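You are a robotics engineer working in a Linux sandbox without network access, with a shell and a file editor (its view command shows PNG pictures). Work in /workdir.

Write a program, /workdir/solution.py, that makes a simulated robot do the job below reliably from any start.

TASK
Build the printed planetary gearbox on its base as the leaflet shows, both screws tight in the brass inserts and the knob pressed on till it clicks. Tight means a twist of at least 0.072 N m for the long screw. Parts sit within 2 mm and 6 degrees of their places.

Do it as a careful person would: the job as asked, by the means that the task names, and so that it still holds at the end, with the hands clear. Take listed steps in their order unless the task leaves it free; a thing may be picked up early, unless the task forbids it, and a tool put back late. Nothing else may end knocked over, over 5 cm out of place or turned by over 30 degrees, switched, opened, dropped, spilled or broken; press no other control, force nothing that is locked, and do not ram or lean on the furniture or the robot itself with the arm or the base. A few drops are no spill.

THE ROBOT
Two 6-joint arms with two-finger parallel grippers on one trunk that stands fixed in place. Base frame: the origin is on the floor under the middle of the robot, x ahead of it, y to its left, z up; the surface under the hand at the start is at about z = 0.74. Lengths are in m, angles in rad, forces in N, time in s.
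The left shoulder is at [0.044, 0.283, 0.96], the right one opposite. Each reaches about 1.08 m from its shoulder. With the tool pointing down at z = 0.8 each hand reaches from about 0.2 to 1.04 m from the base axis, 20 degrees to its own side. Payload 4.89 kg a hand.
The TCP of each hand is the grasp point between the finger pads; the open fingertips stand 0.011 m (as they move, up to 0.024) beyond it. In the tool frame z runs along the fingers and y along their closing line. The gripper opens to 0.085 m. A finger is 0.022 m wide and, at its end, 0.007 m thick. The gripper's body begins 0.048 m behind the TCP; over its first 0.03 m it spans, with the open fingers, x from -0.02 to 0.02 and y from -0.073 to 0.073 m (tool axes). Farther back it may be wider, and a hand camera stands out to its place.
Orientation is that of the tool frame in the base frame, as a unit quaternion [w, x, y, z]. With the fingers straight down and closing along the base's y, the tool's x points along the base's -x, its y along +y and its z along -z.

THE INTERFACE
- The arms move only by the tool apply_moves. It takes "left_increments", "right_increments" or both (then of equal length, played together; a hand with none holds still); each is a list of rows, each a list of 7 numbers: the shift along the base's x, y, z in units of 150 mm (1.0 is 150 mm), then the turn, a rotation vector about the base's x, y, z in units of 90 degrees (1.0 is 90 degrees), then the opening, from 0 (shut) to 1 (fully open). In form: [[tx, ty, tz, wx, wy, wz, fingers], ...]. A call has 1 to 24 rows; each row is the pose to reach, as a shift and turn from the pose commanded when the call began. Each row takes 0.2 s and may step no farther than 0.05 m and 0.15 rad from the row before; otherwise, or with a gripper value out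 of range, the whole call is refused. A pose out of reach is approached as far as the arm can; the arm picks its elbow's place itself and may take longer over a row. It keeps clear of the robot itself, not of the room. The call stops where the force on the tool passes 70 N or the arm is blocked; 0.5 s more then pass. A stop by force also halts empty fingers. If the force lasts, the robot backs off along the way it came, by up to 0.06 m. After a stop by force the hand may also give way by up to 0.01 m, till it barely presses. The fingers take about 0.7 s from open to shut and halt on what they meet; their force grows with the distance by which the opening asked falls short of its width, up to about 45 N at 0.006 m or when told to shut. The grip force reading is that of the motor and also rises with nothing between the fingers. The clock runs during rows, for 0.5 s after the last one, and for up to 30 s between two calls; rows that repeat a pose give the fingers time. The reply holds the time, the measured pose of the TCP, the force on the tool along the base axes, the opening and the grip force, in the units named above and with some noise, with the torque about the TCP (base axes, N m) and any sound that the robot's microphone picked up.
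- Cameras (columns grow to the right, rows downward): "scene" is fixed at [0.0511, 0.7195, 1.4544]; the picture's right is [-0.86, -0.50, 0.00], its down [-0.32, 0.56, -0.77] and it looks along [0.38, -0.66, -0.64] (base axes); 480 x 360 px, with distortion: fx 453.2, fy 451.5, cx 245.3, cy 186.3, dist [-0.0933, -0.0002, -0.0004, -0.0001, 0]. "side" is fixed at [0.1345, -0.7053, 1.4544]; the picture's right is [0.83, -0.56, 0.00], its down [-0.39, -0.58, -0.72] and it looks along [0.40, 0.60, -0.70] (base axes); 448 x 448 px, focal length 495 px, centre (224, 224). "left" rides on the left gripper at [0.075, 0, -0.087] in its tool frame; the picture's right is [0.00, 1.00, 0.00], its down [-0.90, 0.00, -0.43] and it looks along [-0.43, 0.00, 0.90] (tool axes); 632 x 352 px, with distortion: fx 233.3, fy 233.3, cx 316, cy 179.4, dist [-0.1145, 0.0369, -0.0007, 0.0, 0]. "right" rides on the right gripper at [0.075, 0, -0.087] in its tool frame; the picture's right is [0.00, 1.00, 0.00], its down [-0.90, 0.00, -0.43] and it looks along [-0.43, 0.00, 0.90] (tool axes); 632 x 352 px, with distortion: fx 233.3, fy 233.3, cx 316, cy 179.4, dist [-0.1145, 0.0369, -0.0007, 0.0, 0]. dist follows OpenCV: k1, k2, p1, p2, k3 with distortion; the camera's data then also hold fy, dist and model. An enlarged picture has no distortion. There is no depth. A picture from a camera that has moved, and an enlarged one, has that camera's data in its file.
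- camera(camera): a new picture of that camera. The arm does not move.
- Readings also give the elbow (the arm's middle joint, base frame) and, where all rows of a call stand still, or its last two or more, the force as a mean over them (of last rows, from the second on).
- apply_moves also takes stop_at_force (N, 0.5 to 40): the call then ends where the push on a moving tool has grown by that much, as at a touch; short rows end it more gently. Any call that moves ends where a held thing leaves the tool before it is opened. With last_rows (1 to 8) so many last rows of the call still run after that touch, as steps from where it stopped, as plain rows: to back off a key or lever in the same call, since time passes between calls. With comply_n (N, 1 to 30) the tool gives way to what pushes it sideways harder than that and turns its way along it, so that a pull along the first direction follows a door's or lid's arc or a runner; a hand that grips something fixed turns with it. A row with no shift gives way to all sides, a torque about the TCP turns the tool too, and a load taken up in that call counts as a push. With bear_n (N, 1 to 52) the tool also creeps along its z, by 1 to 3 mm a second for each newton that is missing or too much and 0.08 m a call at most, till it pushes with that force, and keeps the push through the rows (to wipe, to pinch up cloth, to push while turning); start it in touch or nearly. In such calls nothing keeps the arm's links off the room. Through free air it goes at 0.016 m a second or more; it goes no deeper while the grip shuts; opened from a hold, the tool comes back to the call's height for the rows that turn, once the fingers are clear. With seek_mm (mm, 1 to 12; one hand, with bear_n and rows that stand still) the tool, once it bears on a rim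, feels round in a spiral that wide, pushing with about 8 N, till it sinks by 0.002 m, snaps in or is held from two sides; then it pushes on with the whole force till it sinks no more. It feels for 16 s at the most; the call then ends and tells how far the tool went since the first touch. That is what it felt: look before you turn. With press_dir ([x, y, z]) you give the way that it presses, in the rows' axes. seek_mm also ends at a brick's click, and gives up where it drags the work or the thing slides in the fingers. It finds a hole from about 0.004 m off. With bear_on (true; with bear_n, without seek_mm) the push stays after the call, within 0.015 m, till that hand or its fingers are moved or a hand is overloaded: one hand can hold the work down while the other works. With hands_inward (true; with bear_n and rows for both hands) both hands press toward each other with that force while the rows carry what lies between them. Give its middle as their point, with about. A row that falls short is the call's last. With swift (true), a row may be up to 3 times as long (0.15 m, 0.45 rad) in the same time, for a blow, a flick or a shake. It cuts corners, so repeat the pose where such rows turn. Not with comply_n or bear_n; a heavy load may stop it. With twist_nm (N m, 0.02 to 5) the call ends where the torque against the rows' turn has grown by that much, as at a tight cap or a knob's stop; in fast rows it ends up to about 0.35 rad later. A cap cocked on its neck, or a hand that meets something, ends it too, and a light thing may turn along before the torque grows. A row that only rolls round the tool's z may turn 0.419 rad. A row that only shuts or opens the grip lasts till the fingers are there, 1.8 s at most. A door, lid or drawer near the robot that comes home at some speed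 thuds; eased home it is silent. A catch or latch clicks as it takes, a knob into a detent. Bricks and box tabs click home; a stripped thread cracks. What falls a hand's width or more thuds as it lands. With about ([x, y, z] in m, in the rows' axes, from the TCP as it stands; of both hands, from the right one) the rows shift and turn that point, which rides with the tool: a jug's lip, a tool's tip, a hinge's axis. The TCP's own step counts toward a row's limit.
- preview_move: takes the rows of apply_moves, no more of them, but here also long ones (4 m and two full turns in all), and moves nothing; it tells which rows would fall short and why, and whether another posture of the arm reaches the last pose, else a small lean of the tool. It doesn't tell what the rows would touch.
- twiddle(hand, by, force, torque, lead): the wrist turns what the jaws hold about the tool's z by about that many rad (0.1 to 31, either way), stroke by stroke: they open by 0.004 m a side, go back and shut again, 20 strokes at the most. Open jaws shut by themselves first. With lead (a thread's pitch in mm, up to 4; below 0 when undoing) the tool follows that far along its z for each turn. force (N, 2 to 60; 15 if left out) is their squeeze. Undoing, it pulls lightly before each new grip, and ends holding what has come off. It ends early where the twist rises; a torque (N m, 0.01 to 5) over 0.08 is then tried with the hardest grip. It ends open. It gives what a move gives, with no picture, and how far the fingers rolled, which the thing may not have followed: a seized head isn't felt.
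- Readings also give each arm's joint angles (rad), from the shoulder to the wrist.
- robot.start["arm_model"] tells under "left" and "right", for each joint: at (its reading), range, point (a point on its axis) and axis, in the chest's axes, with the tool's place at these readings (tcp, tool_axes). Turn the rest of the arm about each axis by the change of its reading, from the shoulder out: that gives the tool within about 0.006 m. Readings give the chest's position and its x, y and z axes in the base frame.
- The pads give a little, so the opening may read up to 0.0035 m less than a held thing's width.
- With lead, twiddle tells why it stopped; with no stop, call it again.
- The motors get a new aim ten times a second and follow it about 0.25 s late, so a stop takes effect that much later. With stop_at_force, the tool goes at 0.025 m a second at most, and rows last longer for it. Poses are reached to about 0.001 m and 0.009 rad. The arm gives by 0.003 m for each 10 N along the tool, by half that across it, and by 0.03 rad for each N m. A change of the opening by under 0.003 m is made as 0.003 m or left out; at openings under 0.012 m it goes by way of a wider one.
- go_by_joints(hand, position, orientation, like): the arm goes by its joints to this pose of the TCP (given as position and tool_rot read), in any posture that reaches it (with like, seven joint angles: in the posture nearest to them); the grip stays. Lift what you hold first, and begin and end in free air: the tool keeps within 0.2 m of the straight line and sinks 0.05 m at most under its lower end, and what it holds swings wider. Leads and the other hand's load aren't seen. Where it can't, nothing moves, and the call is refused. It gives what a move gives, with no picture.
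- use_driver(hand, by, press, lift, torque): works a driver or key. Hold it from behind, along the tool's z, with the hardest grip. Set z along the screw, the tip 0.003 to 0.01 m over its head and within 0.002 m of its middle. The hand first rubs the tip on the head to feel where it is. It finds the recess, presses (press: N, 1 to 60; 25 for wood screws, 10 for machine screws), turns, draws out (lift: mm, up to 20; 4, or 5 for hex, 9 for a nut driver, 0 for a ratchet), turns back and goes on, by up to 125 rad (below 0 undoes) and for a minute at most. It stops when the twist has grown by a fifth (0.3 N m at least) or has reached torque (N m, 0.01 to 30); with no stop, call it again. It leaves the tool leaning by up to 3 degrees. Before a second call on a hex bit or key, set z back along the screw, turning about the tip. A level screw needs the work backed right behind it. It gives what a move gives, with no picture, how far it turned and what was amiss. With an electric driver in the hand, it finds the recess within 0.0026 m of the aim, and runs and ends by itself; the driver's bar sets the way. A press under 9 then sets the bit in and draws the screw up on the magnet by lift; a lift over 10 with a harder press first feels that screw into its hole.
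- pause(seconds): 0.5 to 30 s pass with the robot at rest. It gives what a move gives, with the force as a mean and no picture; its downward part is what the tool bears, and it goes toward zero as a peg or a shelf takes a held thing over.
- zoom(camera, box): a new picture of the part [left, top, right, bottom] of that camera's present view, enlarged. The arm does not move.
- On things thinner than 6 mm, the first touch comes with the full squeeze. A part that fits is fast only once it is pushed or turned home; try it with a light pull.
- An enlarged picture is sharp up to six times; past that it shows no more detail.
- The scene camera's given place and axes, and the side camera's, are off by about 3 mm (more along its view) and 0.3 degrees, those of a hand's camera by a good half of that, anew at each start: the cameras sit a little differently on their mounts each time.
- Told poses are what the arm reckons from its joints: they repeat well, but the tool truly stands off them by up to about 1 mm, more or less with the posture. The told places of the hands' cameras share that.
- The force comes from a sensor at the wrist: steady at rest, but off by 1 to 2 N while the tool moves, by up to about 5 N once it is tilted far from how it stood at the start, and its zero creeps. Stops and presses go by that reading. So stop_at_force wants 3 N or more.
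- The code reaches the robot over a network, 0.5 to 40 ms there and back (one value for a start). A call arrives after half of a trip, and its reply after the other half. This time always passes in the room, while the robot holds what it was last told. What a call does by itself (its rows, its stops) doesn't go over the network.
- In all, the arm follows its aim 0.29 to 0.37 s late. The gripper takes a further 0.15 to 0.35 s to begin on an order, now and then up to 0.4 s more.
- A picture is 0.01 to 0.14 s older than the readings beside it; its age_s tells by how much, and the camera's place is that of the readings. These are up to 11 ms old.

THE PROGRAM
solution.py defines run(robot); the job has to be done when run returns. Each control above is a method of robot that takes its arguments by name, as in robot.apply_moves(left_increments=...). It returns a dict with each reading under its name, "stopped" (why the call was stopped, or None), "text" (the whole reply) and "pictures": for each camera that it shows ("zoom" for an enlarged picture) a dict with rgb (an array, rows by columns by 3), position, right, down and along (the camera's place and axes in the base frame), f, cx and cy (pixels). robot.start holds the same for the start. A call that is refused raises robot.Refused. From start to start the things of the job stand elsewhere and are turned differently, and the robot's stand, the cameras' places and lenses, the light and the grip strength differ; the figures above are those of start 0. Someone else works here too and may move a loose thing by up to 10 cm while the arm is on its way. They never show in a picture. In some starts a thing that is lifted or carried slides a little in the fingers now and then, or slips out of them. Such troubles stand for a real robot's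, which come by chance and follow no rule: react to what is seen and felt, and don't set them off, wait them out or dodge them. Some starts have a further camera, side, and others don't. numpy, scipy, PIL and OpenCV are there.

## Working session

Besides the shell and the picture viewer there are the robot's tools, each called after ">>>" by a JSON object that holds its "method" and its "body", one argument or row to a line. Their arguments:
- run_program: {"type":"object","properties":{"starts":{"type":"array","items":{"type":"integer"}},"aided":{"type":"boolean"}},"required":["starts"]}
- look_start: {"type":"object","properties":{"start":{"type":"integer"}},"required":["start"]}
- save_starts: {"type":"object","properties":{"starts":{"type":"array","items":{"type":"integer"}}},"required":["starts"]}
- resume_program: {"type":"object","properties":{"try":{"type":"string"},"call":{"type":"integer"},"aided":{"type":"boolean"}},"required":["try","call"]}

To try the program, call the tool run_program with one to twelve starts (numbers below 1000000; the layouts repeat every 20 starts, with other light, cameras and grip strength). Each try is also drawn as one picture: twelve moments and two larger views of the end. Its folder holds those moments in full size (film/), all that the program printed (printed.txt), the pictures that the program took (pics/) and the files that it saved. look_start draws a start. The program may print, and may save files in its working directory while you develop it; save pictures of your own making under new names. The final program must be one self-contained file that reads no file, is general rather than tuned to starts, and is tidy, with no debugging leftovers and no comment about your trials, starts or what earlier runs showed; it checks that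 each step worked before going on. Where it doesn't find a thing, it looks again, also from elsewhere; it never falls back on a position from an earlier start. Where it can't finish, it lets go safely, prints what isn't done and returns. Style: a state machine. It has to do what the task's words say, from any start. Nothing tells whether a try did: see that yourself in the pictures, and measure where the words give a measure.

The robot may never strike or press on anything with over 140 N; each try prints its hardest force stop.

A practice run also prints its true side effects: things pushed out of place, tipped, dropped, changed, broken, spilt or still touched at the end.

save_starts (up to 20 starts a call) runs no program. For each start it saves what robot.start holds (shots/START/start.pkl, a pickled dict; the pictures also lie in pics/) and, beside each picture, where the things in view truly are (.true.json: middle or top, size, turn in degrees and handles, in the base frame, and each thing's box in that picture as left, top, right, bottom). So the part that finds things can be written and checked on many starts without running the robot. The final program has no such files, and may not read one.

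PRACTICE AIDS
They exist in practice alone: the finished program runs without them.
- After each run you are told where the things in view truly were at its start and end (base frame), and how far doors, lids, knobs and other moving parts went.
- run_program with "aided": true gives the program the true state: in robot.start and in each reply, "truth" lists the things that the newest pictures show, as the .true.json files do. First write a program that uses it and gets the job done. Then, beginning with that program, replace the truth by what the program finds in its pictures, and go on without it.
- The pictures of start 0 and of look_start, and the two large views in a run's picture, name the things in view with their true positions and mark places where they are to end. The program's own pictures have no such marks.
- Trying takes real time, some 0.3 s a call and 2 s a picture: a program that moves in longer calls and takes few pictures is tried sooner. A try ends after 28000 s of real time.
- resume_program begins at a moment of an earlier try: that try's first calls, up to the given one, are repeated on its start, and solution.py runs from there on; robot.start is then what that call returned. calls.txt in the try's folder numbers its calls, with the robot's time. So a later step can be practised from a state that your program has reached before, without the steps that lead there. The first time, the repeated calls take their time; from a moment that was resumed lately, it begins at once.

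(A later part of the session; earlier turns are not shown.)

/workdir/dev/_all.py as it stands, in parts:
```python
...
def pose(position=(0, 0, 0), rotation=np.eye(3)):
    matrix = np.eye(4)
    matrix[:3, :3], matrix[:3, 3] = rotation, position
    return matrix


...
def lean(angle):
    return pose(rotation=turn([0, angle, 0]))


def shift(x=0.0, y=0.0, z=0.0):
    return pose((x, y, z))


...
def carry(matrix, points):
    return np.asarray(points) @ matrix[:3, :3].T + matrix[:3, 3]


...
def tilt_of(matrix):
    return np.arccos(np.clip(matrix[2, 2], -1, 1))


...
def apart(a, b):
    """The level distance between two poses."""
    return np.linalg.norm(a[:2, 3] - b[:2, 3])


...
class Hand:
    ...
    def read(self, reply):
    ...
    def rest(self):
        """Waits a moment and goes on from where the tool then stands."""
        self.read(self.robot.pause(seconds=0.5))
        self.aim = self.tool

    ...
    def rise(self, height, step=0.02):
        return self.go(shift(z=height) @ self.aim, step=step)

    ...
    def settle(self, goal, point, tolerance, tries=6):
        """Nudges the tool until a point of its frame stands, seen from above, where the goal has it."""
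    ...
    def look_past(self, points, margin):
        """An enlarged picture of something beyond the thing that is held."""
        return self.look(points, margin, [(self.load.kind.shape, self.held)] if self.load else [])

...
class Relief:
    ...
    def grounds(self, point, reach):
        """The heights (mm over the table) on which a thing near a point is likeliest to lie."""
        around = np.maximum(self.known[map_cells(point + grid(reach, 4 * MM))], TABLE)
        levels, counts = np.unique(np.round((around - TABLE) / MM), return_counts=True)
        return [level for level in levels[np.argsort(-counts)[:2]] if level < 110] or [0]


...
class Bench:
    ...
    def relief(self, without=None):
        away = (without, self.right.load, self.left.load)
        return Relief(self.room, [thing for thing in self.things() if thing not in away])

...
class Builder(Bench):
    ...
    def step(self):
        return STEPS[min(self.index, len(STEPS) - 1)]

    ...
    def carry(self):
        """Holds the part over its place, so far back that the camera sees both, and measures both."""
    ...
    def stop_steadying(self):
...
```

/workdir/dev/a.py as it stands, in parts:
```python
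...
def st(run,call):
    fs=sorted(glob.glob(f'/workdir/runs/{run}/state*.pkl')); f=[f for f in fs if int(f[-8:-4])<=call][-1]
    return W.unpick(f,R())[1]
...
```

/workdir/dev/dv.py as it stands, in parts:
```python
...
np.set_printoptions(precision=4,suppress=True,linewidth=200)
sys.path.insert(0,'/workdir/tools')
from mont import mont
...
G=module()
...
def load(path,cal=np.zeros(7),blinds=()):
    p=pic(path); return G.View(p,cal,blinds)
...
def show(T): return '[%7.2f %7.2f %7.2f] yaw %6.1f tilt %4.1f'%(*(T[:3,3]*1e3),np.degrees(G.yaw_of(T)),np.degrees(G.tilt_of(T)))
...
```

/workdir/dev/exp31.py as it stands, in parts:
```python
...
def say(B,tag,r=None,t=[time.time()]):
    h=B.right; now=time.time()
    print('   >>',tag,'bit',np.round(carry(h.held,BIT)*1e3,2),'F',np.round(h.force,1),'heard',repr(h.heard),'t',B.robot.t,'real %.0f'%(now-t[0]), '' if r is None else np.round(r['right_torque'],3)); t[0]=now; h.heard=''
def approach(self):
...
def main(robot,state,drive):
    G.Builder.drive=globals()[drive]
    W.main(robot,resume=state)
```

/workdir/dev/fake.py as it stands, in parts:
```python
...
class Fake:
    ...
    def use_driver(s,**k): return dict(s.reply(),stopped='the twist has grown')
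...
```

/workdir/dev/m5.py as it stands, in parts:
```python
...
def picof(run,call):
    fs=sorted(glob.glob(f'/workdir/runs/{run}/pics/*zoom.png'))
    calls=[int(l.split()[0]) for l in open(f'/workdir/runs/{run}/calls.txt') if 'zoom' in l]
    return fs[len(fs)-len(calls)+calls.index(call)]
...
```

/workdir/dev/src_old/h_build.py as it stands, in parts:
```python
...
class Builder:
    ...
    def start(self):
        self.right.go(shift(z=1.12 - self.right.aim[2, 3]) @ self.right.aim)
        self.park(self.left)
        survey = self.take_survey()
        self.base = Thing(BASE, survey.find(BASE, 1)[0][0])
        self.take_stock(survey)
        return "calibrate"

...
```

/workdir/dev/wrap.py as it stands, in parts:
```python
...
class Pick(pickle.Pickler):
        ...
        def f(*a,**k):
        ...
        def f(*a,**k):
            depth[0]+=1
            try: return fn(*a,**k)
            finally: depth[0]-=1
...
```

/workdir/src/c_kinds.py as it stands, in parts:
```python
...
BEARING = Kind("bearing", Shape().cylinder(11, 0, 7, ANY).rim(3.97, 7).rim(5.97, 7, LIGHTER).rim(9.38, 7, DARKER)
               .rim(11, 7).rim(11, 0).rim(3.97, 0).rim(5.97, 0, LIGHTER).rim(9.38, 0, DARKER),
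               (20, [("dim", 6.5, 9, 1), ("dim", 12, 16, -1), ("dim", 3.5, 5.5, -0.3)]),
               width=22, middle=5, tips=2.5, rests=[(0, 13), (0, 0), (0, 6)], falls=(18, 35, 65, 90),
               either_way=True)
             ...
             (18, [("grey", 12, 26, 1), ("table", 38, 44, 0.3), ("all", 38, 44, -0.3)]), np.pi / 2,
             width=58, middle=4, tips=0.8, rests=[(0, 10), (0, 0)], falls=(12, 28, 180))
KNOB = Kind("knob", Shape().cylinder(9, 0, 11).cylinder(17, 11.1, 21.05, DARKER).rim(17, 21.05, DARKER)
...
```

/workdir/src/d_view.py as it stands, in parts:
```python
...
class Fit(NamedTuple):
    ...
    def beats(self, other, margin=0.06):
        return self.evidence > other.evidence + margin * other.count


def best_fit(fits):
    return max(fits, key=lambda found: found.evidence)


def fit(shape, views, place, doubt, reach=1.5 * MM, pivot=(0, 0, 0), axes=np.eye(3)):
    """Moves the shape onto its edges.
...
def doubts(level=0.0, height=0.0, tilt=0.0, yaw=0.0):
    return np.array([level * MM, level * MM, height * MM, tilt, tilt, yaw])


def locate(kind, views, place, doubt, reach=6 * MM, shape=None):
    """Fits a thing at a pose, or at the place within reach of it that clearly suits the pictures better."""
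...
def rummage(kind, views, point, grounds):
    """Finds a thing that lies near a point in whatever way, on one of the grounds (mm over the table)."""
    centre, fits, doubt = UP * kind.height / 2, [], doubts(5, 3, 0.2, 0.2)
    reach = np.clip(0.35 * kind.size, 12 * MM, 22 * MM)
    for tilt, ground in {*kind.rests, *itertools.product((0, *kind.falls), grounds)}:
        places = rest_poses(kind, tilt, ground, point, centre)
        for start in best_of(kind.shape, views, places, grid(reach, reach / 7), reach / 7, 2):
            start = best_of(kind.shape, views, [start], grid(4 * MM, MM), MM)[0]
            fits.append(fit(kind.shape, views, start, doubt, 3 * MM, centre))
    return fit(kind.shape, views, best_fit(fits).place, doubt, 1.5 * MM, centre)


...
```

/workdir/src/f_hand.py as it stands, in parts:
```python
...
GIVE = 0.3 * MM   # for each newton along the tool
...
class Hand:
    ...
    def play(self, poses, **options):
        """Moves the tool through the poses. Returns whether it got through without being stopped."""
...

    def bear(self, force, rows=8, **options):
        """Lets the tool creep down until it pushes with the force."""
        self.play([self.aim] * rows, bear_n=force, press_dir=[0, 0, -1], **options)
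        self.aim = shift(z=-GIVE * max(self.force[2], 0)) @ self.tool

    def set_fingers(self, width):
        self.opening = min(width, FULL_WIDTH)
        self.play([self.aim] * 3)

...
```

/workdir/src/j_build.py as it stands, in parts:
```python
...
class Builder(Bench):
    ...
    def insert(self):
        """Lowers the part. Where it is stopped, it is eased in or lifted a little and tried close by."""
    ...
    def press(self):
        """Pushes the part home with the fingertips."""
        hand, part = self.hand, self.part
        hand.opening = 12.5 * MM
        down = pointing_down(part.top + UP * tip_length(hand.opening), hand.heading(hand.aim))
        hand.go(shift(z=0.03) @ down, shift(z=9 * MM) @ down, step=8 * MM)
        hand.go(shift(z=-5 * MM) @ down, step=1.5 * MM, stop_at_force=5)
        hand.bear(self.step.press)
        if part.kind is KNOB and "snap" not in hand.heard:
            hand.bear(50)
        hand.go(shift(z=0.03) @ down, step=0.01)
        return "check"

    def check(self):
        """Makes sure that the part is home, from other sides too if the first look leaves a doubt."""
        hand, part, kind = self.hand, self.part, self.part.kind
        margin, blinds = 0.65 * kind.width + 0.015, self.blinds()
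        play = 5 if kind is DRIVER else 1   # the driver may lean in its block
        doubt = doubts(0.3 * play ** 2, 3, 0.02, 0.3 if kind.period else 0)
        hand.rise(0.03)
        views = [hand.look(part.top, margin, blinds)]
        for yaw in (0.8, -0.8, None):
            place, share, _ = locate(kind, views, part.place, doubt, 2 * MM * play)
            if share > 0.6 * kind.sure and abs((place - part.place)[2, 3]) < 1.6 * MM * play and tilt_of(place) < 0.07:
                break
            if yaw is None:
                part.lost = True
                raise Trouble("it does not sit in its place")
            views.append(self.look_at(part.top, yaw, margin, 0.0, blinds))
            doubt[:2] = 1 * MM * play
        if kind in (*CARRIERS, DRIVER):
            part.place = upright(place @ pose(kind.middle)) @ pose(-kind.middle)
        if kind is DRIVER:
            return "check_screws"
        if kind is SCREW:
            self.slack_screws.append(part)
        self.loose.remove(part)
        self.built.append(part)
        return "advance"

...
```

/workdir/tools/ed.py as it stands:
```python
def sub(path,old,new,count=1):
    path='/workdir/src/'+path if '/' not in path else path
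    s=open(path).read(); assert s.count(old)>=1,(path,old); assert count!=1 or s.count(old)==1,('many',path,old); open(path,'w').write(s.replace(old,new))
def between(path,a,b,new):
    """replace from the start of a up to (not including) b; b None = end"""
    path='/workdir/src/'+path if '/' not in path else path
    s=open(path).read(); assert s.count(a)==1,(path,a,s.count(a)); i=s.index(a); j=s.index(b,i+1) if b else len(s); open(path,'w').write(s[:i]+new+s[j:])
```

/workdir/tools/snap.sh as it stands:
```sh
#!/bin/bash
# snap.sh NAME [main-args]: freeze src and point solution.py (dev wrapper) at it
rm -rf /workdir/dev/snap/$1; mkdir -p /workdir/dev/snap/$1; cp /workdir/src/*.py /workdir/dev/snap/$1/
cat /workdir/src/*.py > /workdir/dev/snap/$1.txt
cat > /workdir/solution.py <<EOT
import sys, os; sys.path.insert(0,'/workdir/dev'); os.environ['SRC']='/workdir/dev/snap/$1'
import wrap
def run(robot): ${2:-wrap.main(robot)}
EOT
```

```bash
cd /workdir; for f in runs/029*/log.txt runs/030*/log.txt; do awk -v f=$f '/^== insert \[the bearing/ {buf=f "\n"; p=1; bad=0} p {buf=buf substr($0,1,150) "\n"} /bear<press/ && p {split($0,a,"]"); n=split(a[1],b," "); z=b[n]; if ((z>799 && z<830) || z>854) bad=1} /^== (choose|recover)/ && p {if (bad && f !~ /114/) printf "%s", buf; p=0}' $f; done | grep -v "set_fingers\|go<rise\|^== "
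```

```text
runs/029_start100/log.txt
      go<insert            #429 l [ 396.38   -1.86  915.32] yaw  -19.7 tilt  0.6 err   0.0   0.3  -0.1 F  -0.1  -0.1  -0.5 w 22.1 
      go<insert            #430 l [ 396.48   -1.96  873.02] yaw  -19.7 tilt  0.6 err   0.1   0.2  -0.7 F  -0.7  -0.3   0.5 w 22.1 
      go<insert            #431 l [ 396.08   -1.86  852.52] yaw  -19.7 tilt  0.6 err  -0.3   0.3   7.6 F  -0.2  -0.2   0.6 w 22.1 STOP
      bear<insert          #432 l [ 396.68   -2.26  851.42] yaw  -19.7 tilt  0.5 err   0.3  -0.1  -1.1 F  -1.5   0.6   7.5 w 22.1 
      go<insert            #433 l [ 396.78   -2.26  851.52] yaw  -19.7 tilt  0.5 err   0.1   0.0   0.1 F  -0.7   0.4   3.5 w 22.1 
      go<insert            #434 l [ 396.48   -2.16  851.42] yaw  -19.7 tilt  0.5 err   0.1   0.0   6.5 F  -0.2   0.0   1.3 w 22.1 STOP
      go<insert            #436 l [ 395.58   -0.66  853.82] yaw  -18.9 tilt  0.8 err  -0.2   1.0  -0.6 F  -0.1  -0.4  -0.4 w 22.1 
      go<insert            #437 l [ 396.48   -1.26  851.72] yaw  -18.9 tilt  0.8 err   0.7   0.4   6.8 F  -0.6  -0.2   0.4 w 22.1 STOP
      bear<insert          #438 l [ 396.28   -1.46  851.02] yaw  -18.9 tilt  0.7 err   0.5   0.2  -0.7 F  -0.2  -0.6   8.0 w 22.1 
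      go<insert            #439 l [ 396.18   -1.46  851.02] yaw  -18.9 tilt  0.6 err  -0.1   0.0   0.0 F   0.6  -1.3   4.4 w 22.1 
      go<insert            #440 l [ 396.18   -1.46  850.82] yaw  -18.9 tilt  0.6 err   0.4   0.2   5.9 F  -0.3  -0.8  -0.1 w 22.1 STOP
      go<press             #443 l [ 396.48   -0.96  862.52] yaw  -18.9 tilt  0.3 err   0.0   1.3   0.0 F  -0.9  -0.2  -0.1 w 11.9 
      go<press             #444 l [ 396.58   -1.16  857.22] yaw  -18.9 tilt  0.3 err   0.1   1.1   8.7 F  -1.2  -0.7   1.2 w 11.9 STOP
      bear<press           #445 l [ 396.78   -1.46  857.02] yaw  -18.8 tilt  0.4 err   0.3   0.8  -0.2 F  -3.3   1.0  13.6 w 11.9 
      go<press             #446 l [ 395.88   -2.16  881.62] yaw  -18.9 tilt  0.2 err  -0.6   0.1  -1.9 F  -0.7  -0.1  -0.7 w 11.9 
    check          #448 [ 398.18   -1.11  822.13] yaw   85.7 tilt  0.9 share 0.63  moved  1.71  1.11  0.13
runs/029_start103/log.txt
      go<insert            #60 l [ 538.29   31.33  842.84] yaw  -16.1 tilt  0.5 err   0.3   0.2   0.2 F  -0.4   0.1  -0.1 w 21.9 
      go<insert            #61 l [ 538.49   31.43  800.54] yaw  -16.1 tilt  0.5 err   0.5   0.3   0.2 F  -0.3   0.1   0.1 w 21.9 
      settle<insert        #62 l [ 537.69   30.73  800.64] yaw  -16.1 tilt  0.5 err  -0.0  -0.2   0.4 F  -0.4   0.0   0.0 w 21.9 
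      settle<insert        #63 l [ 538.59   31.33  800.64] yaw  -16.1 tilt  0.5 err   0.6   0.1   0.6 F  -0.4  -0.1   0.1 w 21.9 
      settle<insert        #64 l [ 537.49   31.43  800.44] yaw  -16.1 tilt  0.5 err  -0.1   0.4   0.6 F  -0.1  -0.2  -0.0 w 21.9 
      settle<insert        #65 l [ 538.29   30.83  800.44] yaw  -16.1 tilt  0.5 err   0.3  -0.0   0.6 F  -0.5  -0.0  -0.1 w 21.9 
      go<insert            #66 l [ 538.29   30.83  796.14] yaw  -16.1 tilt  0.5 err   0.3  -0.0   7.4 F  -0.3   0.3  -0.4 w 21.9 STOP
      bear<insert          #67 l [ 538.39   31.03  794.74] yaw  -16.1 tilt  0.5 err   0.4   0.2  -1.4 F  -2.3   1.7   8.0 w 21.9 
      go<insert            #68 l [ 538.39   31.03  794.74] yaw  -16.1 tilt  0.5 err   0.0   0.0   0.0 F  -2.0   1.0   5.1 w 21.9 
      go<insert            #69 l [ 538.39   31.03  794.74] yaw  -16.1 tilt  0.5 err   0.4   0.2   6.0 F  -0.8   0.2   1.0 w 21.9 STOP
      go<press             #72 l [ 537.99   31.03  806.24] yaw  -16.1 tilt  0.3 err   0.2  -0.2  -0.3 F  -0.5  -0.0   0.1 w 12.9 
      go<press             #73 l [ 537.99   30.93  800.94] yaw  -16.1 tilt  0.3 err   0.2  -0.3   8.4 F  -0.5   0.1   1.6 w 12.9 STOP
      bear<press           #74 l [ 537.59   30.63  800.34] yaw  -16.1 tilt  0.6 err  -0.2  -0.6  -0.6 F  -2.6   0.6  13.2 w 13.2 
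      go<press             #75 l [ 537.29   31.63  824.44] yaw  -16.1 tilt  0.5 err  -0.5   0.4  -3.1 F  -0.4  -0.1  -0.1 w 12.9 
    check          #77 [ 537.83   31.12  766.29] yaw   89.1 tilt  0.0 share 1.00  moved  0.04 -0.13  0.29
runs/029_start105/log.txt
      go<insert            #415 r [ 457.71    3.78  915.52] yaw    0.2 tilt  0.5 err   0.9   0.5  -0.3 F  -0.6   0.9  -0.5 w 21.7 
      go<insert            #416 r [ 457.81    3.98  873.62] yaw    0.2 tilt  0.5 err   1.0   0.7  -0.3 F  -0.8   1.0  -0.0 w 21.7 
      settle<insert        #417 r [ 457.31    3.18  873.62] yaw    0.2 tilt  0.5 err   1.1   0.4  -0.5 F  -0.2   0.7  -0.0 w 21.7 
      go<insert            #418 r [ 457.41    3.08  852.42] yaw    0.2 tilt  0.5 err   1.2   0.3   7.3 F  -0.6   1.0   1.0 w 21.7 STOP
      bear<insert          #419 r [ 457.61    3.38  851.02] yaw    0.2 tilt  0.4 err   1.4   0.6  -1.4 F  -1.2   0.8   7.4 w 22.0 
      go<insert            #420 r [ 457.21    2.78  851.12] yaw    0.2 tilt  0.5 err  -0.4  -0.6   0.1 F  -0.2   1.4   2.5 w 22.0 
      go<insert            #421 r [ 457.01    3.08  850.92] yaw    0.1 tilt  0.3 err   0.8   0.3   5.8 F  -0.9   0.9   0.4 w 22.0 STOP
      go<press             #424 r [ 456.11    3.28  863.02] yaw    0.1 tilt  0.3 err  -0.3  -0.0   0.5 F  -0.8   0.9   0.1 w 12.0 
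      go<press             #425 r [ 456.31    3.48  857.22] yaw    0.2 tilt  0.3 err  -0.1   0.2   8.7 F  -0.4   0.6   0.7 w 12.0 STOP
      bear<press           #426 r [ 456.61    3.58  856.92] yaw    0.2 tilt  0.5 err   0.2   0.3  -0.3 F  -2.2   0.1  13.7 w 12.0 
      go<press             #427 r [ 455.31    3.08  881.02] yaw    0.2 tilt  0.3 err  -1.1  -0.2  -2.5 F  -0.1   0.9   0.1 w 12.0 
    check          #429 [ 456.45    3.22  824.31] yaw   90.7 tilt  0.9 share 0.67  moved  0.07 -0.10  2.31
    check          #431 [ 456.60    3.07  824.81] yaw   90.7 tilt  3.4 share 0.78  moved  0.22 -0.25  2.81
    check          #433 [ 456.57    2.87  825.12] yaw   90.7 tilt  4.4 share 0.82  moved  0.19 -0.45  3.12
the bearing in the cover: it does not sit in its place
runs/029_start106/log.txt
      go<insert            #379 r [ 361.89 -124.75  914.00] yaw   16.7 tilt  0.3 err  -0.3  -0.6  -0.5 F  -0.1   0.8  -0.6 w 22.1 
      go<insert            #380 r [ 362.09 -124.75  872.20] yaw   16.7 tilt  0.3 err  -0.1  -0.6  -0.4 F  -0.2   0.7   0.4 w 22.1 
      settle<insert        #381 r [ 362.59 -124.05  872.10] yaw   16.7 tilt  0.3 err   0.3  -0.3  -0.7 F  -0.5   0.5  -0.1 w 22.1 
      go<insert            #382 r [ 362.29 -123.65  850.80] yaw   16.7 tilt  0.3 err   0.0   0.1   6.3 F   0.0   0.7   0.7 w 22.1 STOP
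      bear<insert          #383 r [ 362.79 -123.45  849.10] yaw   16.7 tilt  0.2 err   0.5   0.3  -1.7 F  -0.4  -0.8   7.6 w 22.1 
      go<insert            #384 r [ 362.79 -123.45  849.10] yaw   16.7 tilt  0.4 err   0.0   0.0   0.0 F  -0.1  -0.2   3.4 w 22.1 
      go<insert            #385 r [ 362.59 -123.65  849.20] yaw   16.7 tilt  0.4 err   0.3   0.1   4.7 F   0.3   0.5   1.3 w 22.1 STOP
      go<press             #388 r [ 361.79 -124.65  862.30] yaw   17.2 tilt  0.2 err  -0.5  -0.3  -0.2 F   0.1   0.5   0.2 w 12.0 
      go<press             #389 r [ 361.69 -124.75  856.40] yaw   17.2 tilt  0.2 err  -0.6  -0.4   7.9 F  -0.2   0.7   1.0 w 12.0 STOP
      bear<press           #390 r [ 361.29 -123.65  856.30] yaw   17.2 tilt  0.4 err  -1.0   0.7  -0.1 F  -3.1  -0.1  13.5 w 12.5 
      go<press             #391 r [ 362.29 -125.05  882.30] yaw   16.8 tilt  0.3 err   0.0  -0.7  -1.2 F  -0.4   0.6   0.1 w 12.0 
    check          #393 [ 364.01 -124.25  821.89] yaw   92.3 tilt  1.2 share 0.66  moved  1.76  0.08 -0.11
runs/030_start109/log.txt
      go<insert            #464 l [ 386.65 -132.95  916.11] yaw  -14.3 tilt  0.8 err   0.4   0.0  -0.0 F  -0.2  -0.5   0.5 w 22.0 
      go<insert            #465 l [ 386.65 -133.05  873.81] yaw  -14.3 tilt  0.9 err   0.4  -0.1  -0.2 F  -0.2  -0.1   0.1 w 22.0 
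      settle<insert        #466 l [ 386.65 -133.05  873.61] yaw  -14.3 tilt  0.9 err   0.6  -0.0  -0.6 F  -0.1   0.1   0.4 w 22.0 
      go<insert            #467 l [ 386.75 -133.15  853.21] yaw  -14.3 tilt  0.7 err   0.7  -0.1   8.4 F  -0.9   0.3   1.4 w 22.0 STOP
      bear<insert          #468 l [ 386.65 -133.35  852.21] yaw  -14.3 tilt  0.7 err   0.6  -0.3  -1.0 F  -2.0   1.3   7.6 w 22.0 
      go<insert            #469 l [ 386.65 -133.45  852.21] yaw  -14.3 tilt  0.7 err   0.0  -0.1   0.0 F  -1.3   1.2   5.8 w 22.0 
      go<insert            #470 l [ 386.55 -133.25  851.91] yaw  -14.4 tilt  0.9 err   0.5  -0.2   7.1 F  -0.9   0.5   2.0 w 22.0 STOP
      go<insert            #472 l [ 385.95 -131.85  855.01] yaw  -13.2 tilt  0.9 err   0.5   0.7   0.1 F  -0.4  -0.3   0.4 w 22.0 
      go<insert            #473 l [ 386.15 -132.15  852.41] yaw  -13.2 tilt  0.9 err   0.7   0.4   7.6 F  -0.5   0.3   0.6 w 22.0 STOP
      bear<insert          #474 l [ 386.35 -132.45  851.21] yaw  -13.2 tilt  0.8 err   0.9   0.1  -1.2 F  -0.7   1.5   8.5 w 22.0 
      go<insert            #475 l [ 385.95 -131.75  851.51] yaw  -13.2 tilt  0.8 err  -0.4   0.7   0.3 F   0.5  -1.0   4.0 w 22.0 
      go<insert            #476 l [ 385.65 -131.95  851.51] yaw  -13.2 tilt  0.9 err   0.2   0.6   6.7 F  -0.2  -0.5   1.6 w 22.0 STOP
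      go<press             #479 l [ 385.45 -131.95  862.91] yaw  -13.2 tilt  0.3 err  -0.4   0.7   0.4 F  -0.1  -0.0   0.3 w 12.0 
      go<press             #480 l [ 385.45 -131.75  857.81] yaw  -13.2 tilt  0.3 err  -0.4   0.9   9.3 F   0.5   0.0   1.6 w 12.0 STOP
      bear<press           #481 l [ 385.75 -132.55  857.01] yaw  -13.1 tilt  0.3 err  -0.1   0.1  -0.8 F  -1.0   2.5  13.5 w 12.5 
      go<press             #482 l [ 385.05 -132.45  881.01] yaw  -13.7 tilt  0.1 err  -0.8   0.2  -2.5 F  -0.4  -0.9   0.1 w 12.0 
    check          #484 [ 385.86 -132.55  823.89] yaw   90.5 tilt  1.1 share 0.69  moved  0.03  0.10  1.89
    check          #486 [ 385.02 -132.05  824.49] yaw   90.5 tilt  5.7 share 0.98  moved -0.82  0.60  2.49
    check          #488 [ 384.98 -132.05  824.67] yaw   90.5 tilt  6.1 share 0.97  moved -0.86  0.60  2.67
the bearing in the cover: it does not sit in its place
runs/030_start110/log.txt
      go<insert            #493 l [ 435.40   19.71  916.90] yaw   -6.0 tilt  1.0 err  -0.4   0.3   0.6 F  -0.2   0.4   0.0 w 21.6 
      go<insert            #494 l [ 435.70   19.51  874.10] yaw   -6.0 tilt  1.1 err  -0.1   0.1   0.1 F  -0.1   0.2   0.4 w 21.6 
      go<insert            #495 l [ 436.10   19.21  851.30] yaw   -6.0 tilt  1.0 err   0.3  -0.2   6.1 F  -0.4   0.0   0.9 w 21.6 STOP
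      go<press             #498 l [ 436.20   19.61  862.60] yaw   -6.1 tilt  0.3 err   0.1  -0.0   0.1 F   0.1   0.4   0.6 w 12.0 
      go<press             #499 l [ 435.70   19.71  854.60] yaw   -6.1 tilt  0.3 err  -0.4   0.1   6.1 F   0.1   0.0   1.1 w 12.0 STOP
      bear<press           #500 l [ 435.70   19.61  854.50] yaw   -6.1 tilt  0.2 err  -0.4  -0.0  -0.1 F  -2.6   2.4  13.8 w 12.0 
      go<press             #501 l [ 436.40   20.01  881.70] yaw   -6.5 tilt  0.4 err   0.3   0.4  -1.8 F  -0.5  -0.1   0.1 w 12.0 
    check          #503 [ 436.19   19.40  822.03] yaw   -6.2 tilt  0.1 share 1.00  moved  0.06 -0.23  0.03
runs/030_start112/log.txt
      go<insert            #371 r [ 555.07 -147.24  915.26] yaw   16.3 tilt  0.5 err   0.2  -0.0  -0.2 F  -0.3   0.2   0.6 w 22.0 
      go<insert            #372 r [ 554.97 -147.44  873.26] yaw   16.3 tilt  0.5 err   0.1  -0.2  -0.2 F   0.1   0.8   0.4 w 22.0 
      go<insert            #373 r [ 554.67 -147.64  851.96] yaw   16.3 tilt  0.5 err  -0.2  -0.4   7.3 F  -0.3   0.4   0.6 w 22.0 STOP
      bear<insert          #374 r [ 555.07 -147.44  850.66] yaw   16.2 tilt  0.5 err   0.2  -0.2  -1.3 F  -1.9   0.1   7.2 w 22.0 
      go<insert            #375 r [ 555.17 -147.34  850.66] yaw   16.2 tilt  0.5 err   0.1   0.1   0.0 F  -0.9   0.0   3.6 w 22.0 
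      go<insert            #376 r [ 555.07 -147.44  850.36] yaw   16.3 tilt  0.5 err   0.2  -0.2   5.7 F  -0.3   0.6   1.4 w 22.0 STOP
      go<press             #379 r [ 554.17 -147.54  862.66] yaw   16.3 tilt  0.1 err  -0.2   0.1   0.2 F  -0.2   0.6   0.8 w 12.7 
      go<press             #380 r [ 553.97 -147.74  856.36] yaw   16.3 tilt  0.1 err  -0.4  -0.1   7.9 F  -0.6   0.1   1.5 w 12.7 STOP
      bear<press           #381 r [ 554.17 -147.74  856.16] yaw   16.2 tilt  0.4 err  -0.2  -0.1  -0.2 F  -3.2  -0.7  13.3 w 12.7 
      go<press             #382 r [ 553.97 -147.74  881.36] yaw   16.4 tilt  0.5 err  -0.4  -0.1  -2.1 F  -0.6   0.1   0.3 w 12.7 
    check          #384 [ 556.05 -147.71  823.34] yaw   91.2 tilt  1.3 share 0.66  moved  1.67 -0.10  1.34
```

```bash
cd /workdir; cat > /tmp/e.py <<'EOF'
import sys; sys.path.insert(0,'/workdir/tools')
from ed import *
sub('d_view.py','''    return fit(kind.shape, views, best_fit(fits).place, doubt, 1.5 * MM, centre)
''','''    found = fit(kind.shape, views, best_fit(fits).place, doubt, 1.5 * MM, centre)
    if kind.either_way or not kind.stands:
        return found
    turned_over = found.place @ pose(kind.middle) @ lean(np.pi) @ pose(-kind.middle)
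    other = locate(kind, views, turned_over, doubts(5, 3, 0.2, 0.6), 3 * MM)
    return other if other.beats(found) else found
''')
sub('c_kinds.py','falls=(12, 28, 180))','falls=(12, 28, 90, 180))')
between('f_hand.py','    def bear(self','    def set_fingers','''    def bear(self, force, rows=8, radius=0.0, **options):
        """Lets the tool creep down until it pushes with the force, rubbing twice round in circles of this radius."""
        phases = np.linspace(0, 4 * np.pi, rows)
        radii = radius * np.minimum(np.minimum(phases, phases[::-1]) / 2, 1)
        poses = [shift(r * np.cos(phase), r * np.sin(phase)) @ self.aim for r, phase in zip(radii, phases)]
        self.play(poses, bear_n=force, press_dir=[0, 0, -1], **options)
        self.aim = shift(z=-GIVE * max(self.force[2], 0)) @ self.tool

''')
sub('j_build.py','''        """Pushes the part home with the fingertips."""''','''        """Pushes the part home with the fingertips. A bearing that sits on the rim of its pocket is rubbed in."""''')
sub('j_build.py','''            hand.bear(50)
''','''            hand.bear(50)
        for radius in (1.2 * MM, 1.8 * MM, 1.8 * MM):
            if part.kind is BEARING and (hand.tool - down)[2, 3] > 1.8 * MM:
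                hand.bear(7, 24, radius)
''')
sub('j_build.py','''            if share > 0.6 * kind.sure and abs((place - part.place)[2, 3]) < 1.6 * MM * play and tilt_of(place) < 0.07:
                break
''','''            is_low = abs((place - part.place)[2, 3]) < 1.6 * MM * play
            is_plain = len(views) > 1 or apart(place, part.place) < MM * play   # one view may take height for shift
            if share > 0.6 * kind.sure and is_low and is_plain and tilt_of(place) < 0.07:
                break
''')
EOF
python3 /tmp/e.py; cat > dev/t_flip.py <<'EOF'
import sys; sys.path.insert(0,'/workdir/dev')
from a import *
import m5, time
run='030_start114'; B=st(run,456)
zs=[int(l.split()[0]) for l in open(f'/workdir/runs/{run}/calls.txt') if 'zoom' in l]
for last,h,pt in ((430,B.right,(0.437,-0.093,0.769)),(383,B.left,(0.542,-0.079,0.769)),(450,B.left,(0.402,0.06,0.847))):
    cs=[z for z in zs if z<=last][-3:]
    vs=[load(m5.picof(run,c),h.mount) for c in cs]
    t=time.time(); pt=np.array(pt); f=G.rummage(G.COVER,vs,pt,B.relief(B.part).grounds(pt,0.029)); print(cs,show(f.place),f.share,f.count,time.time()-t)
EOF
python3 dev/t_flip.py; ls runs/030_start112/state03[6-9]*; sed -n '378p' runs/030_start112/calls.txt;  sed -n '399p' runs/030_start114/calls.txt
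```

```text
[426, 428, 430] [ 438.37  -90.91  759.54] yaw   50.8 tilt 154.8 0.8627583671024041 453 27.35619592666626
[379, 381, 383] [ 527.13  -71.27  739.92] yaw    1.8 tilt  0.2 0.8797621864560392 534 11.013945817947388
[446, 448, 450] [ 401.35   60.17  820.38] yaw  108.0 tilt 173.9 0.47547398510884503 453 20.89273190498352
runs/030_start112/state0367.pkl
runs/030_start112/state0370.pkl
runs/030_start112/state0376.pkl
runs/030_start112/state0378.pkl
runs/030_start112/state0382.pkl
runs/030_start112/state0384.pkl
runs/030_start112/state0393.pkl
runs/030_start112/state0396.pkl
378 706.3 s apply_moves
399 723.3 s apply_moves
```

```bash
cd /workdir; cat >> dev/exp31.py <<'EOF'
def push(B,forces,radius=0):
    h=B.right
    for f in forces:
        h.bear(f,24 if radius else 8,radius); c='click' in h.heard; say(B,'bear %s r %s'%(f,radius))
        if c: return True
def drive2(B):
    hand,screw,head,above=approach(B)
    second=len(B.slack_screws)==1
    if second: hand.go(shift(0.0012,0,0.002)@hand.aim); say(B,'offset')
    hand.go(shift(z=-0.014)@hand.aim,step=1.5*MM,stop_at_force=4); say(B,'touch'); hand.look_past(head,0.015)
    ok=push(B,(6,10,14,14,14,20))
    hand.look_past(head,0.015)
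    if not ok: ok=push(B,(6,14),1.2*MM) or push(B,(14,14,20))
    if not ok:
        hand.rise(0.01,0.003); hand.go(above); hand.settle(above, carry(hand.grasp, BIT), 0.4 * MM); say(B,'again')
        try:
            r=B.robot.use_driver(hand='right',by=60,press=8,lift=0); hand.read(r)
        except B.robot.Refused as e: print(e); hand.rest()
        hand.aim=hand.tool; say(B,'set in')
        ok=push(B,(14,14,20,20))
    if ok: push(B,(14,)); push(B,(14,))
    hand.look_past(head,0.015)
    hand.rise(0.03,0.005); say(B,'up'); hand.look_past(head,0.015)
    B.slack_screws.remove(screw)
    if not B.slack_screws:
        B.stop_steadying(); raise KeyboardInterrupt
    return 'carry'
def both(robot):
    if robot.start['t']<715: main(robot,'/workdir/runs/030_start112/state0378.pkl','drive2')
    else: W.main(robot,resume='/workdir/runs/030_start114/state0399.pkl',stop=lambda B,name:B.step.kind is SCREW)
EOF
tools/snap.sh 031; cat > solution.py <<'EOF'
import sys, os; sys.path.insert(0,'/workdir/dev'); os.environ['SRC']='/workdir/dev/snap/031'
import exp31
def run(robot): exp31.both(robot)
EOF
ls runs/030_start114/state039*; cd /tmp && SRC=/workdir/dev/snap/031 python3 -c "
import sys; sys.path.insert(0,'/workdir/dev'); import exp31; print('ok')"
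```

```text
runs/030_start114/state0393.pkl
runs/030_start114/state0395.pkl
runs/030_start114/state0399.pkl
ok
```

>>> {"method": "resume_program", "body": {
  "try": "030_start112",
  "call": 378
}}

```text
start 112: the program ran to its end; ended at 1015 s after 167 calls; force stops 0; side effects: gear tools power is still touched; picture: runs/031_start112/film.png
truly, at the start (base frame, m): gearbox base middle [0.554, -0.147, 0.755], turned 174.0 degrees; planet gear middle [0.281, -0.034, 0.746], turned 97.0 degrees; planet gear middle [0.53, -0.013, 0.746], turned -114.0 degrees; planet gear middle [0.357, -0.108, 0.746], turned -176.0 degrees; planet gear middle [0.267, -0.147, 0.746], turned 32.0 degrees; planet gear middle [0.344, -0.201, 0.746], turned -101.0 degrees; planet gear middle [0.494, 0.203, 0.746], turned -38.0 degrees; ball bearing middle [0.352, 0.007, 0.756], turned -90.0 degrees; ball bearing middle [0.408, 0.007, 0.756], turned -90.0 degrees; output carrier middle [0.403, -0.448, 0.757], turned 155.0 degrees; middle carrier middle [0.423, -0.112, 0.756], turned -87.0 degrees; sun gear middle [0.28, -0.422, 0.761], turned -141.0 degrees; dowel pin middle [0.41, -0.25, 0.785], turned -90.0 degrees; dowel pin middle [0.41, -0.285, 0.785], turned -90.0 degrees; ring gear middle [0.495, 0.084, 0.752], turned 43.0 degrees; ring gear middle [0.602, 0.18, 0.752], turned -77.0 degrees
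truly, at the end (base frame, m): gearbox base middle [0.555, -0.147, 0.755], turned 174.0 degrees; planet gear middle [0.543, -0.139, 0.787], turned 57.0 degrees; planet gear middle [0.569, -0.139, 0.787], turned -92.0 degrees; planet gear middle [0.545, -0.137, 0.808], turned 119.0 degrees; planet gear middle [0.571, -0.141, 0.808], turned 48.0 degrees; planet gear middle [0.554, -0.162, 0.808], turned -45.0 degrees; planet gear middle [0.556, -0.162, 0.787], turned 23.0 degrees; ball bearing middle [0.556, -0.147, 0.825], turned -47.0 degrees; ball bearing middle [0.555, -0.147, 0.769], turned -89.0 degrees; output carrier middle [0.556, -0.147, 0.774], turned 151.0 degrees; middle carrier middle [0.557, -0.147, 0.797], turned -101.0 degrees; sun gear middle [0.555, -0.147, 0.823], turned -137.0 degrees; dowel pin middle [0.531, -0.167, 0.789], turned -85.0 degrees; dowel pin middle [0.58, -0.127, 0.789], turned -88.0 degrees; ring gear middle [0.556, -0.147, 0.806], turned -6.0 degrees; ring gear middle [0.556, -0.147, 0.782], turned -96.0 degrees
END index 18 calls 545 real 1518 cpu 18 mem 235
```

```bash
cd /workdir; awk '/== choose \[screw 1/ {p=1} /== drive/ {p=0} !p' runs/031_start112/log.txt | cut -c1-170
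```

```text
/workdir/runs/031_start112
== press [the bearing in the cover] call 378 t=0 real 1 cpu 1
      go<press             #379 r [ 553.77 -147.64  862.86] yaw   16.3 tilt  0.1 err  -0.6  -0.0   0.4 F  -0.4  -0.2   0.7 w 12.7 
      go<press             #380 r [ 553.67 -147.64  856.36] yaw   16.3 tilt  0.1 err  -0.7  -0.0   7.9 F  -0.5  -0.2   1.3 w 12.7 STOP
      bear<press           #381 r [ 553.87 -147.84  856.16] yaw   16.2 tilt  0.4 err  -0.5  -0.2  -0.2 F  -3.5  -1.0  13.3 w 13.3 
      bear<press           #382 r [ 553.97 -147.94  856.36] yaw   16.3 tilt  0.3 err   0.1  -0.1   4.2 F  -1.6   0.4   8.1 w 12.7 
      bear<press           #383 r [ 554.17 -147.84  856.26] yaw   16.2 tilt  0.2 err   0.2   0.1   2.3 F  -1.1   0.6   7.1 w 12.7 
      bear<press           #384 r [ 553.87 -148.14  856.26] yaw   16.2 tilt  0.1 err  -0.3  -0.3   2.1 F  -1.9   0.1   7.9 w 12.7 
      go<press             #385 r [ 555.07 -147.34  883.06] yaw   16.8 tilt  0.3 err   0.7   0.3  -0.4 F  -0.5   0.3   0.2 w 12.7 
== check [the bearing in the cover] call 385 t=732 real 233 cpu 1
      go<rise              #386 r [ 554.97 -147.54  913.36] yaw   16.8 tilt  0.3 err   0.6   0.1  -0.1 F  -0.7   0.7   0.2 w 12.7 
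    check          #387 [ 556.11 -147.15  823.97] yaw   91.2 tilt  1.5 share 0.73  moved  1.73  0.46  1.97
    check          #389 [ 555.65 -147.64  825.37] yaw   91.2 tilt  4.1 share 0.94  moved  1.27 -0.03  3.37
    check          #391 [ 556.06 -147.04  823.85] yaw   91.2 tilt  2.4 share 0.58  moved  1.67  0.57  1.85
the bearing in the cover: it does not sit in its place
== recover [the bearing in the cover] call 391 t=740 real 242 cpu 2
      set_fingers<back_off #394 r [ 555.01 -147.15  914.53] yaw  -45.5 tilt  0.2 err   0.0   0.0   0.0 F   0.1   0.1   0.3 w 30.1 
      go<back_off          #395 r [ 555.01 -146.65  953.93] yaw  -45.5 tilt  0.2 err   0.1   0.6  -0.6 F  -0.3   0.2  -0.0 w 30.1 
== choose [the bearing in the cover] call 395 t=746 real 246 cpu 2
== search [the bearing in the cover] call 395 t=746 real 246 cpu 2
    inspect        #401 [ 555.70 -147.56  825.60] yaw  140.4 tilt  5.0 share 0.90  moved  1.32  0.05 -11.40
== choose [the bearing in the cover] call 401 t=756 real 264 cpu 9
    plan right [ 553.99 -145.98  852.24] yaw  -27.7 tilt  5.0 part [ 555.70 -147.56  825.60] yaw  140.4 tilt  5.0
== pick [the bearing in the cover] call 401 t=756 real 264 cpu 9
    measure_part   #405 [ 555.74 -147.70  825.48] yaw  140.4 tilt  4.9 share 0.88  moved  0.04 -0.14 -0.12
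    measure_part   #405 [ 555.71 -147.77  825.47] yaw  140.4 tilt  4.9 share 0.86  moved -0.04 -0.07 -0.01
      go<pick              #406 r [ 555.31 -147.35  859.75] yaw  -24.5 tilt  0.0 err  -0.1   0.1  -1.0 F  -0.1   0.4  -0.1 w 30.1 
      go<pick              #407 r [ 555.11 -147.35  852.05] yaw  -24.4 tilt  0.0 err  -0.3   0.1  -0.2 F  -0.3   0.5   0.3 w 30.1 
      set_fingers<pick     #408 r [ 555.11 -147.35  852.05] yaw  -24.5 tilt  0.0 err  -0.3   0.1  -0.2 F  -0.3   0.4   0.4 w 21.7 
      go<rise              #409 r [ 555.11 -147.45  891.25] yaw  -24.5 tilt  0.0 err  -0.3  -0.0  -1.0 F   0.1  -0.1  -0.3 w 21.7 
    grasp          #410 [ 555.58 -147.67  864.89] yaw  140.4 tilt  3.8 share 0.98  in tool  0.08 -0.15 -0.24 
== carry [the bearing in the cover] call 410 t=776 real 305 cpu 9
    grasp          #412 [ 575.31 -141.67  887.10] yaw -178.7 tilt  0.6 share 0.98  in tool  0.09 -0.14 -0.25 
    measure_stack  #413 [ 555.29 -147.42  740.00] yaw  174.1 tilt  0.0 share 0.93  moved  0.90  0.19 -0.00
== insert [the bearing in the cover] call 413 t=779 real 311 cpu 10
      go<insert            #414 r [ 556.42 -147.30  912.99] yaw   16.9 tilt  3.6 err   0.1   0.0  -0.8 F  -0.3   0.3  -0.5 w 21.7 
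      go<insert            #415 r [ 556.32 -147.20  872.59] yaw   16.9 tilt  3.6 err   0.0   0.1  -0.7 F  -0.0  -0.1  -0.2 w 21.7 
      go<insert            #416 r [ 556.22 -147.40  852.19] yaw   16.9 tilt  3.6 err  -0.1  -0.1   6.9 F  -0.3  -0.3   0.8 w 21.7 STOP
      bear<insert          #417 r [ 556.42 -147.30  851.69] yaw   16.9 tilt  3.5 err   0.1   0.0  -0.5 F  -2.2  -0.8   8.5 w 22.0 
      go<insert            #418 r [ 556.52 -147.30  851.69] yaw   16.9 tilt  3.6 err   0.1   0.0   0.0 F  -1.1  -0.4   3.6 w 22.0 
      go<insert            #419 r [ 556.62 -147.10  851.69] yaw   16.9 tilt  3.7 err   0.3   0.2   6.4 F  -0.6  -0.1   1.2 w 22.0 STOP
      go<rise              #420 r [ 556.32 -147.20  854.29] yaw   16.5 tilt  3.6 err  -0.1   0.1  -0.4 F  -0.3  -0.2   0.2 w 22.0 
      go<insert            #421 r [ 555.62 -147.30  854.49] yaw   17.0 tilt  3.6 err   0.2   0.2  -0.2 F  -0.1   0.1   0.1 w 22.0 
      go<insert            #422 r [ 556.22 -147.30  851.09] yaw   17.0 tilt  3.4 err   0.8   0.2   5.8 F   0.0   0.3   0.4 w 21.7 STOP
      bear<insert          #423 r [ 556.22 -147.20  850.19] yaw   17.0 tilt  3.3 err   0.8   0.3  -0.9 F   0.1   0.7   7.7 w 22.0 
      go<insert            #424 r [ 556.12 -147.20  850.19] yaw   17.0 tilt  3.3 err  -0.1   0.0   0.0 F   1.0   0.9   5.0 w 22.0 
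      go<insert            #425 r [ 556.12 -147.20  849.89] yaw   17.2 tilt  3.4 err   0.7   0.3   4.6 F   0.0   0.5   1.1 w 22.0 STOP
== release [the bearing in the cover] call 425 t=800 real 504 cpu 10
      set_fingers<let_go   #426 r [ 555.12 -147.40  849.79] yaw   17.2 tilt  3.4 err  -0.9  -0.1  -0.1 F  -0.2  -0.0   0.8 w 26.7 
      go<rise              #427 r [ 555.32 -147.20  880.19] yaw   17.2 tilt  3.4 err  -0.7   0.1   0.3 F  -0.8  -0.1   0.0 w 27.3 
== press [the bearing in the cover] call 427 t=804 real 517 cpu 10
      go<press             #428 r [ 554.42 -148.20  862.89] yaw   17.1 tilt  0.3 err  -0.9  -0.8   0.4 F  -0.6  -0.3   0.5 w 12.1 
      go<press             #429 r [ 554.92 -148.00  855.99] yaw   17.1 tilt  0.3 err  -0.4  -0.6   7.5 F  -0.3   0.3   1.8 w 12.1 STOP
      bear<press           #430 r [ 555.32 -147.70  855.09] yaw   17.1 tilt  0.3 err   0.0  -0.3  -0.9 F  -1.7  -0.1  13.2 w 12.1 
      go<press             #431 r [ 554.62 -148.30  881.79] yaw   17.1 tilt  0.3 err  -0.7  -0.9  -1.7 F  -0.4   0.1  -0.5 w 12.1 
== check [the bearing in the cover] call 431 t=812 real 560 cpu 10
      go<rise              #432 r [ 555.02 -147.90  911.49] yaw   17.1 tilt  0.3 err   0.4   0.4  -0.3 F  -0.7  -0.1  -0.0 w 12.1 
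    check          #433 [ 556.35 -146.70  822.95] yaw -178.4 tilt  0.5 share 0.46  moved  1.06  0.72  0.95
    check          #435 [ 556.45 -146.58  822.39] yaw -178.4 tilt  1.1 share 0.44  moved  1.16  0.84  0.39
== drive [the screws tightened and the driver back in its block] call 500 t=943 real 833 cpu 16
    grasp          #503 [ 575.39 -171.03  858.87] yaw   90.2 tilt  0.2 share 0.75  in tool  0.03 -0.07  0.10 
    measure_stack  #504 [ 555.15 -147.46  740.00] yaw  174.3 tilt  0.0 share 0.56  moved -0.86  0.12 -0.00
    approach       #505 [ 575.10 -172.10  769.01] yaw -148.2 tilt  0.0 share 0.59  moved -0.20 -0.01  0.01
      go                   #506 r [ 574.74 -170.30 1033.44] yaw   90.4 tilt  0.5 err  -0.4   0.8   0.4 F  -0.0  -0.5  -2.5 w 41.8 
      settle               #507 r [ 574.74 -171.70 1032.94] yaw   90.4 tilt  0.5 err  -0.4   0.4   0.1 F  -0.1  -0.3  -2.5 w 41.8 
head [ 575.098  -172.0994  834.01  ]
   >> above bit [ 574.98 -172.05  838.86] F [-0.2 -0.3 -2.5] heard '' t 951.8 real 1888 
      go                   #508 r [ 574.74 -171.20 1026.14] yaw   90.4 tilt  0.3 err  -0.4   0.9   7.3 F   0.2  -0.9  -2.7 w 41.8 STOP
   >> touch bit [ 575.81 -172.37  832.06] F [ 0.2 -0.9 -2.7] heard '' t 954.0 real 28 
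      bear                 #510 r [ 574.56 -171.15 1025.62] yaw   90.4 tilt  0.3 err  -0.5   0.7  -0.5 F   0.0  -0.1   2.4 w 41.8 
   >> bear 6 r 0 bit [ 575.63 -172.32  831.55] F [ 0.  -0.1  2.4] heard '' t 956.3 real 29 
      bear                 #511 r [ 574.56 -171.05 1024.32] yaw   90.4 tilt  0.3 err   0.0   0.1  -0.6 F  -0.3  -0.3   5.5 w 41.8 
   >> bear 10 r 0 bit [ 575.63 -172.22  830.25] F [-0.3 -0.3  5.5] heard '' t 958.6 real 34 
      bear                 #512 r [ 574.76 -171.55 1021.92] yaw   90.4 tilt  0.4 err   0.2  -0.5  -0.7 F  -0.9  -0.2   8.7 w 41.8 
   >> bear 14 r 0 bit [ 575.56 -172.45  827.84] F [-0.9 -0.2  8.7] heard '' t 960.9 real 40 
      #513 apply_moves: heard: click
      bear                 #513 r [ 574.76 -170.85 1020.52] yaw   91.3 tilt  0.3 err   0.0   0.7   1.2 F  -0.4  -0.2  10.0 w 41.8 
   >> bear 14 r 0 bit [ 576.39 -171.99  826.45] F [-0.4 -0.2 10. ] heard 'click' t 963.2 real 22 
      bear                 #515 r [ 574.79 -171.13 1020.66] yaw   91.0 tilt  0.3 err   0.0  -0.1   3.0 F  -0.8  -0.4  11.1 w 41.8 
   >> bear 14 r 0 bit [ 576.42 -172.28  826.59] F [-0.8 -0.4 11.1] heard '' t 965.5 real 18 
      bear                 #516 r [ 574.79 -171.13 1020.66] yaw   90.8 tilt  0.3 err   0.0   0.0   3.3 F  -0.8  -0.3  11.1 w 41.8 
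   >> bear 14 r 0 bit [ 576.42 -172.28  826.59] F [-0.8 -0.3 11.1] heard '' t 967.8 real 19 
      go<rise              #518 r [ 574.69 -170.88 1045.78] yaw   90.4 tilt  0.4 err   0.0   0.1  -1.8 F  -1.1   0.3  -3.6 w 41.8 
   >> up bit [ 575.21 -171.51  851.71] F [-1.1  0.4 -3.6] heard '' t 970.4 real 21 
== carry [the screws tightened and the driver back in its block] call 519 t=970 real 1179 cpu 17
== drive [the screws tightened and the driver back in its block] call 519 t=970 real 1179 cpu 17
    grasp          #522 [ 531.91 -121.93  857.45] yaw   89.4 tilt  1.0 share 0.72  in tool -0.02 -0.12 -0.02 
    measure_stack  #523 [ 555.19 -147.11  740.00] yaw  173.9 tilt  0.0 share 0.57  moved  0.05  0.35 -0.00
    approach       #524 [ 535.02 -122.23  769.01] yaw -156.1 tilt  0.0 share 0.56  moved -0.18  0.12  0.01
      go                   #525 r [ 535.32 -121.14 1031.08] yaw   89.5 tilt  0.8 err   0.3   0.1  -1.9 F  -0.4   0.3  -3.1 w 41.8 
      settle               #526 r [ 536.22 -122.04 1032.68] yaw   89.5 tilt  0.8 err   0.2   0.4  -1.6 F  -1.1   0.6  -3.1 w 41.8 
      settle               #527 r [ 536.72 -123.54 1032.98] yaw   89.5 tilt  0.8 err   0.3  -0.5  -1.5 F  -0.8   0.3  -3.0 w 41.8 
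      settle               #528 r [ 537.02 -122.54 1032.88] yaw   89.5 tilt  0.8 err   0.6  -0.0  -1.6 F  -0.6   0.0  -3.2 w 41.8 
head [ 535.019  -122.2296  834.0109]
   >> above bit [ 535.26 -121.94  838.93] F [-0.6  0.  -3.2] heard '' t 980.1 real 86 
      go                   #529 r [ 538.02 -123.14 1034.18] yaw   89.5 tilt  0.8 err   0.4  -0.6  -2.3 F  -0.8   0.1  -3.3 w 41.8 
   >> offset bit [ 536.26 -122.54  840.23] F [-0.8  0.1 -3.3] heard '' t 981.4 real 12 
      go                   #530 r [ 537.42 -123.24 1026.18] yaw   89.5 tilt  1.0 err  -0.2  -0.7   3.7 F  -0.4   0.3  -2.9 w 41.8 STOP
   >> touch bit [ 535.11 -122.09  832.24] F [-0.4  0.3 -2.9] heard '' t 983.8 real 23 
      bear                 #532 r [ 537.82 -122.93 1024.31] yaw   89.5 tilt  1.0 err  -0.1  -0.3  -1.7 F  -0.9   0.6   2.2 w 41.8 
   >> bear 6 r 0 bit [ 535.23 -122.6   830.37] F [-0.9  0.6  2.2] heard '' t 986.1 real 25 
      bear                 #533 r [ 538.22 -122.53 1023.21] yaw   89.5 tilt  1.1 err   0.4   0.4  -0.4 F  -1.1   0.4   5.8 w 41.8 
   >> bear 10 r 0 bit [ 535.36 -122.48  829.28] F [-1.1  0.4  5.8] heard '' t 988.4 real 23 
      bear                 #534 r [ 537.82 -122.63 1020.41] yaw   89.5 tilt  0.9 err  -0.4  -0.1  -1.1 F  -1.3   0.1   9.3 w 41.8 
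   >> bear 14 r 0 bit [ 535.51 -122.58  826.47] F [-1.3  0.2  9.3] heard '' t 990.7 real 24 
      #535 apply_moves: heard: click
      bear                 #535 r [ 537.82 -122.93 1020.21] yaw   90.2 tilt  0.9 err   0.0  -0.3   2.6 F  -1.3  -0.1  10.1 w 41.8 
   >> bear 14 r 0 bit [ 535.51 -122.34  826.27] F [-1.3 -0.1 10.1] heard 'click' t 993.0 real 22 
      bear                 #537 r [ 538.22 -122.57 1020.53] yaw   90.0 tilt  1.0 err   0.4   0.2   2.9 F  -1.1   0.3  10.9 w 41.8 
   >> bear 14 r 0 bit [ 535.63 -122.26  826.59] F [-1.1  0.3 10.9] heard '' t 995.4 real 23 
      bear                 #538 r [ 538.32 -122.77 1020.53] yaw   90.0 tilt  1.1 err   0.1  -0.2   3.3 F  -1.1   0.0  10.6 w 41.8 
   >> bear 14 r 0 bit [ 535.18 -122.46  826.6 ] F [-1.1  0.  10.6] heard '' t 997.7 real 21 
      go<rise              #540 r [ 537.94 -122.57 1045.53] yaw   89.5 tilt  0.7 err  -0.4   0.2  -1.9 F  -0.4  -0.6  -3.4 w 41.8 
   >> up bit [ 536.18 -123.07  851.58] F [-0.4 -0.6 -3.4] heard '' t 1000.2 real 23 
      go<stop_steadying    #543 l [ 498.52  -77.51  868.21] yaw  -75.1 tilt 42.8 err  -0.3  -0.7  -3.4 F  -2.0   0.9  -1.0 w 0.0 
      go<park              #545 l [ 350.32  679.99 1149.91] yaw   -0.0 tilt  0.3 err   0.3  -0.0  -0.1 F  -0.2   1.3  -0.1 w 0.0 
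stopped as asked
END index 18 calls 545 real 1518 cpu 18 mem 235 
```

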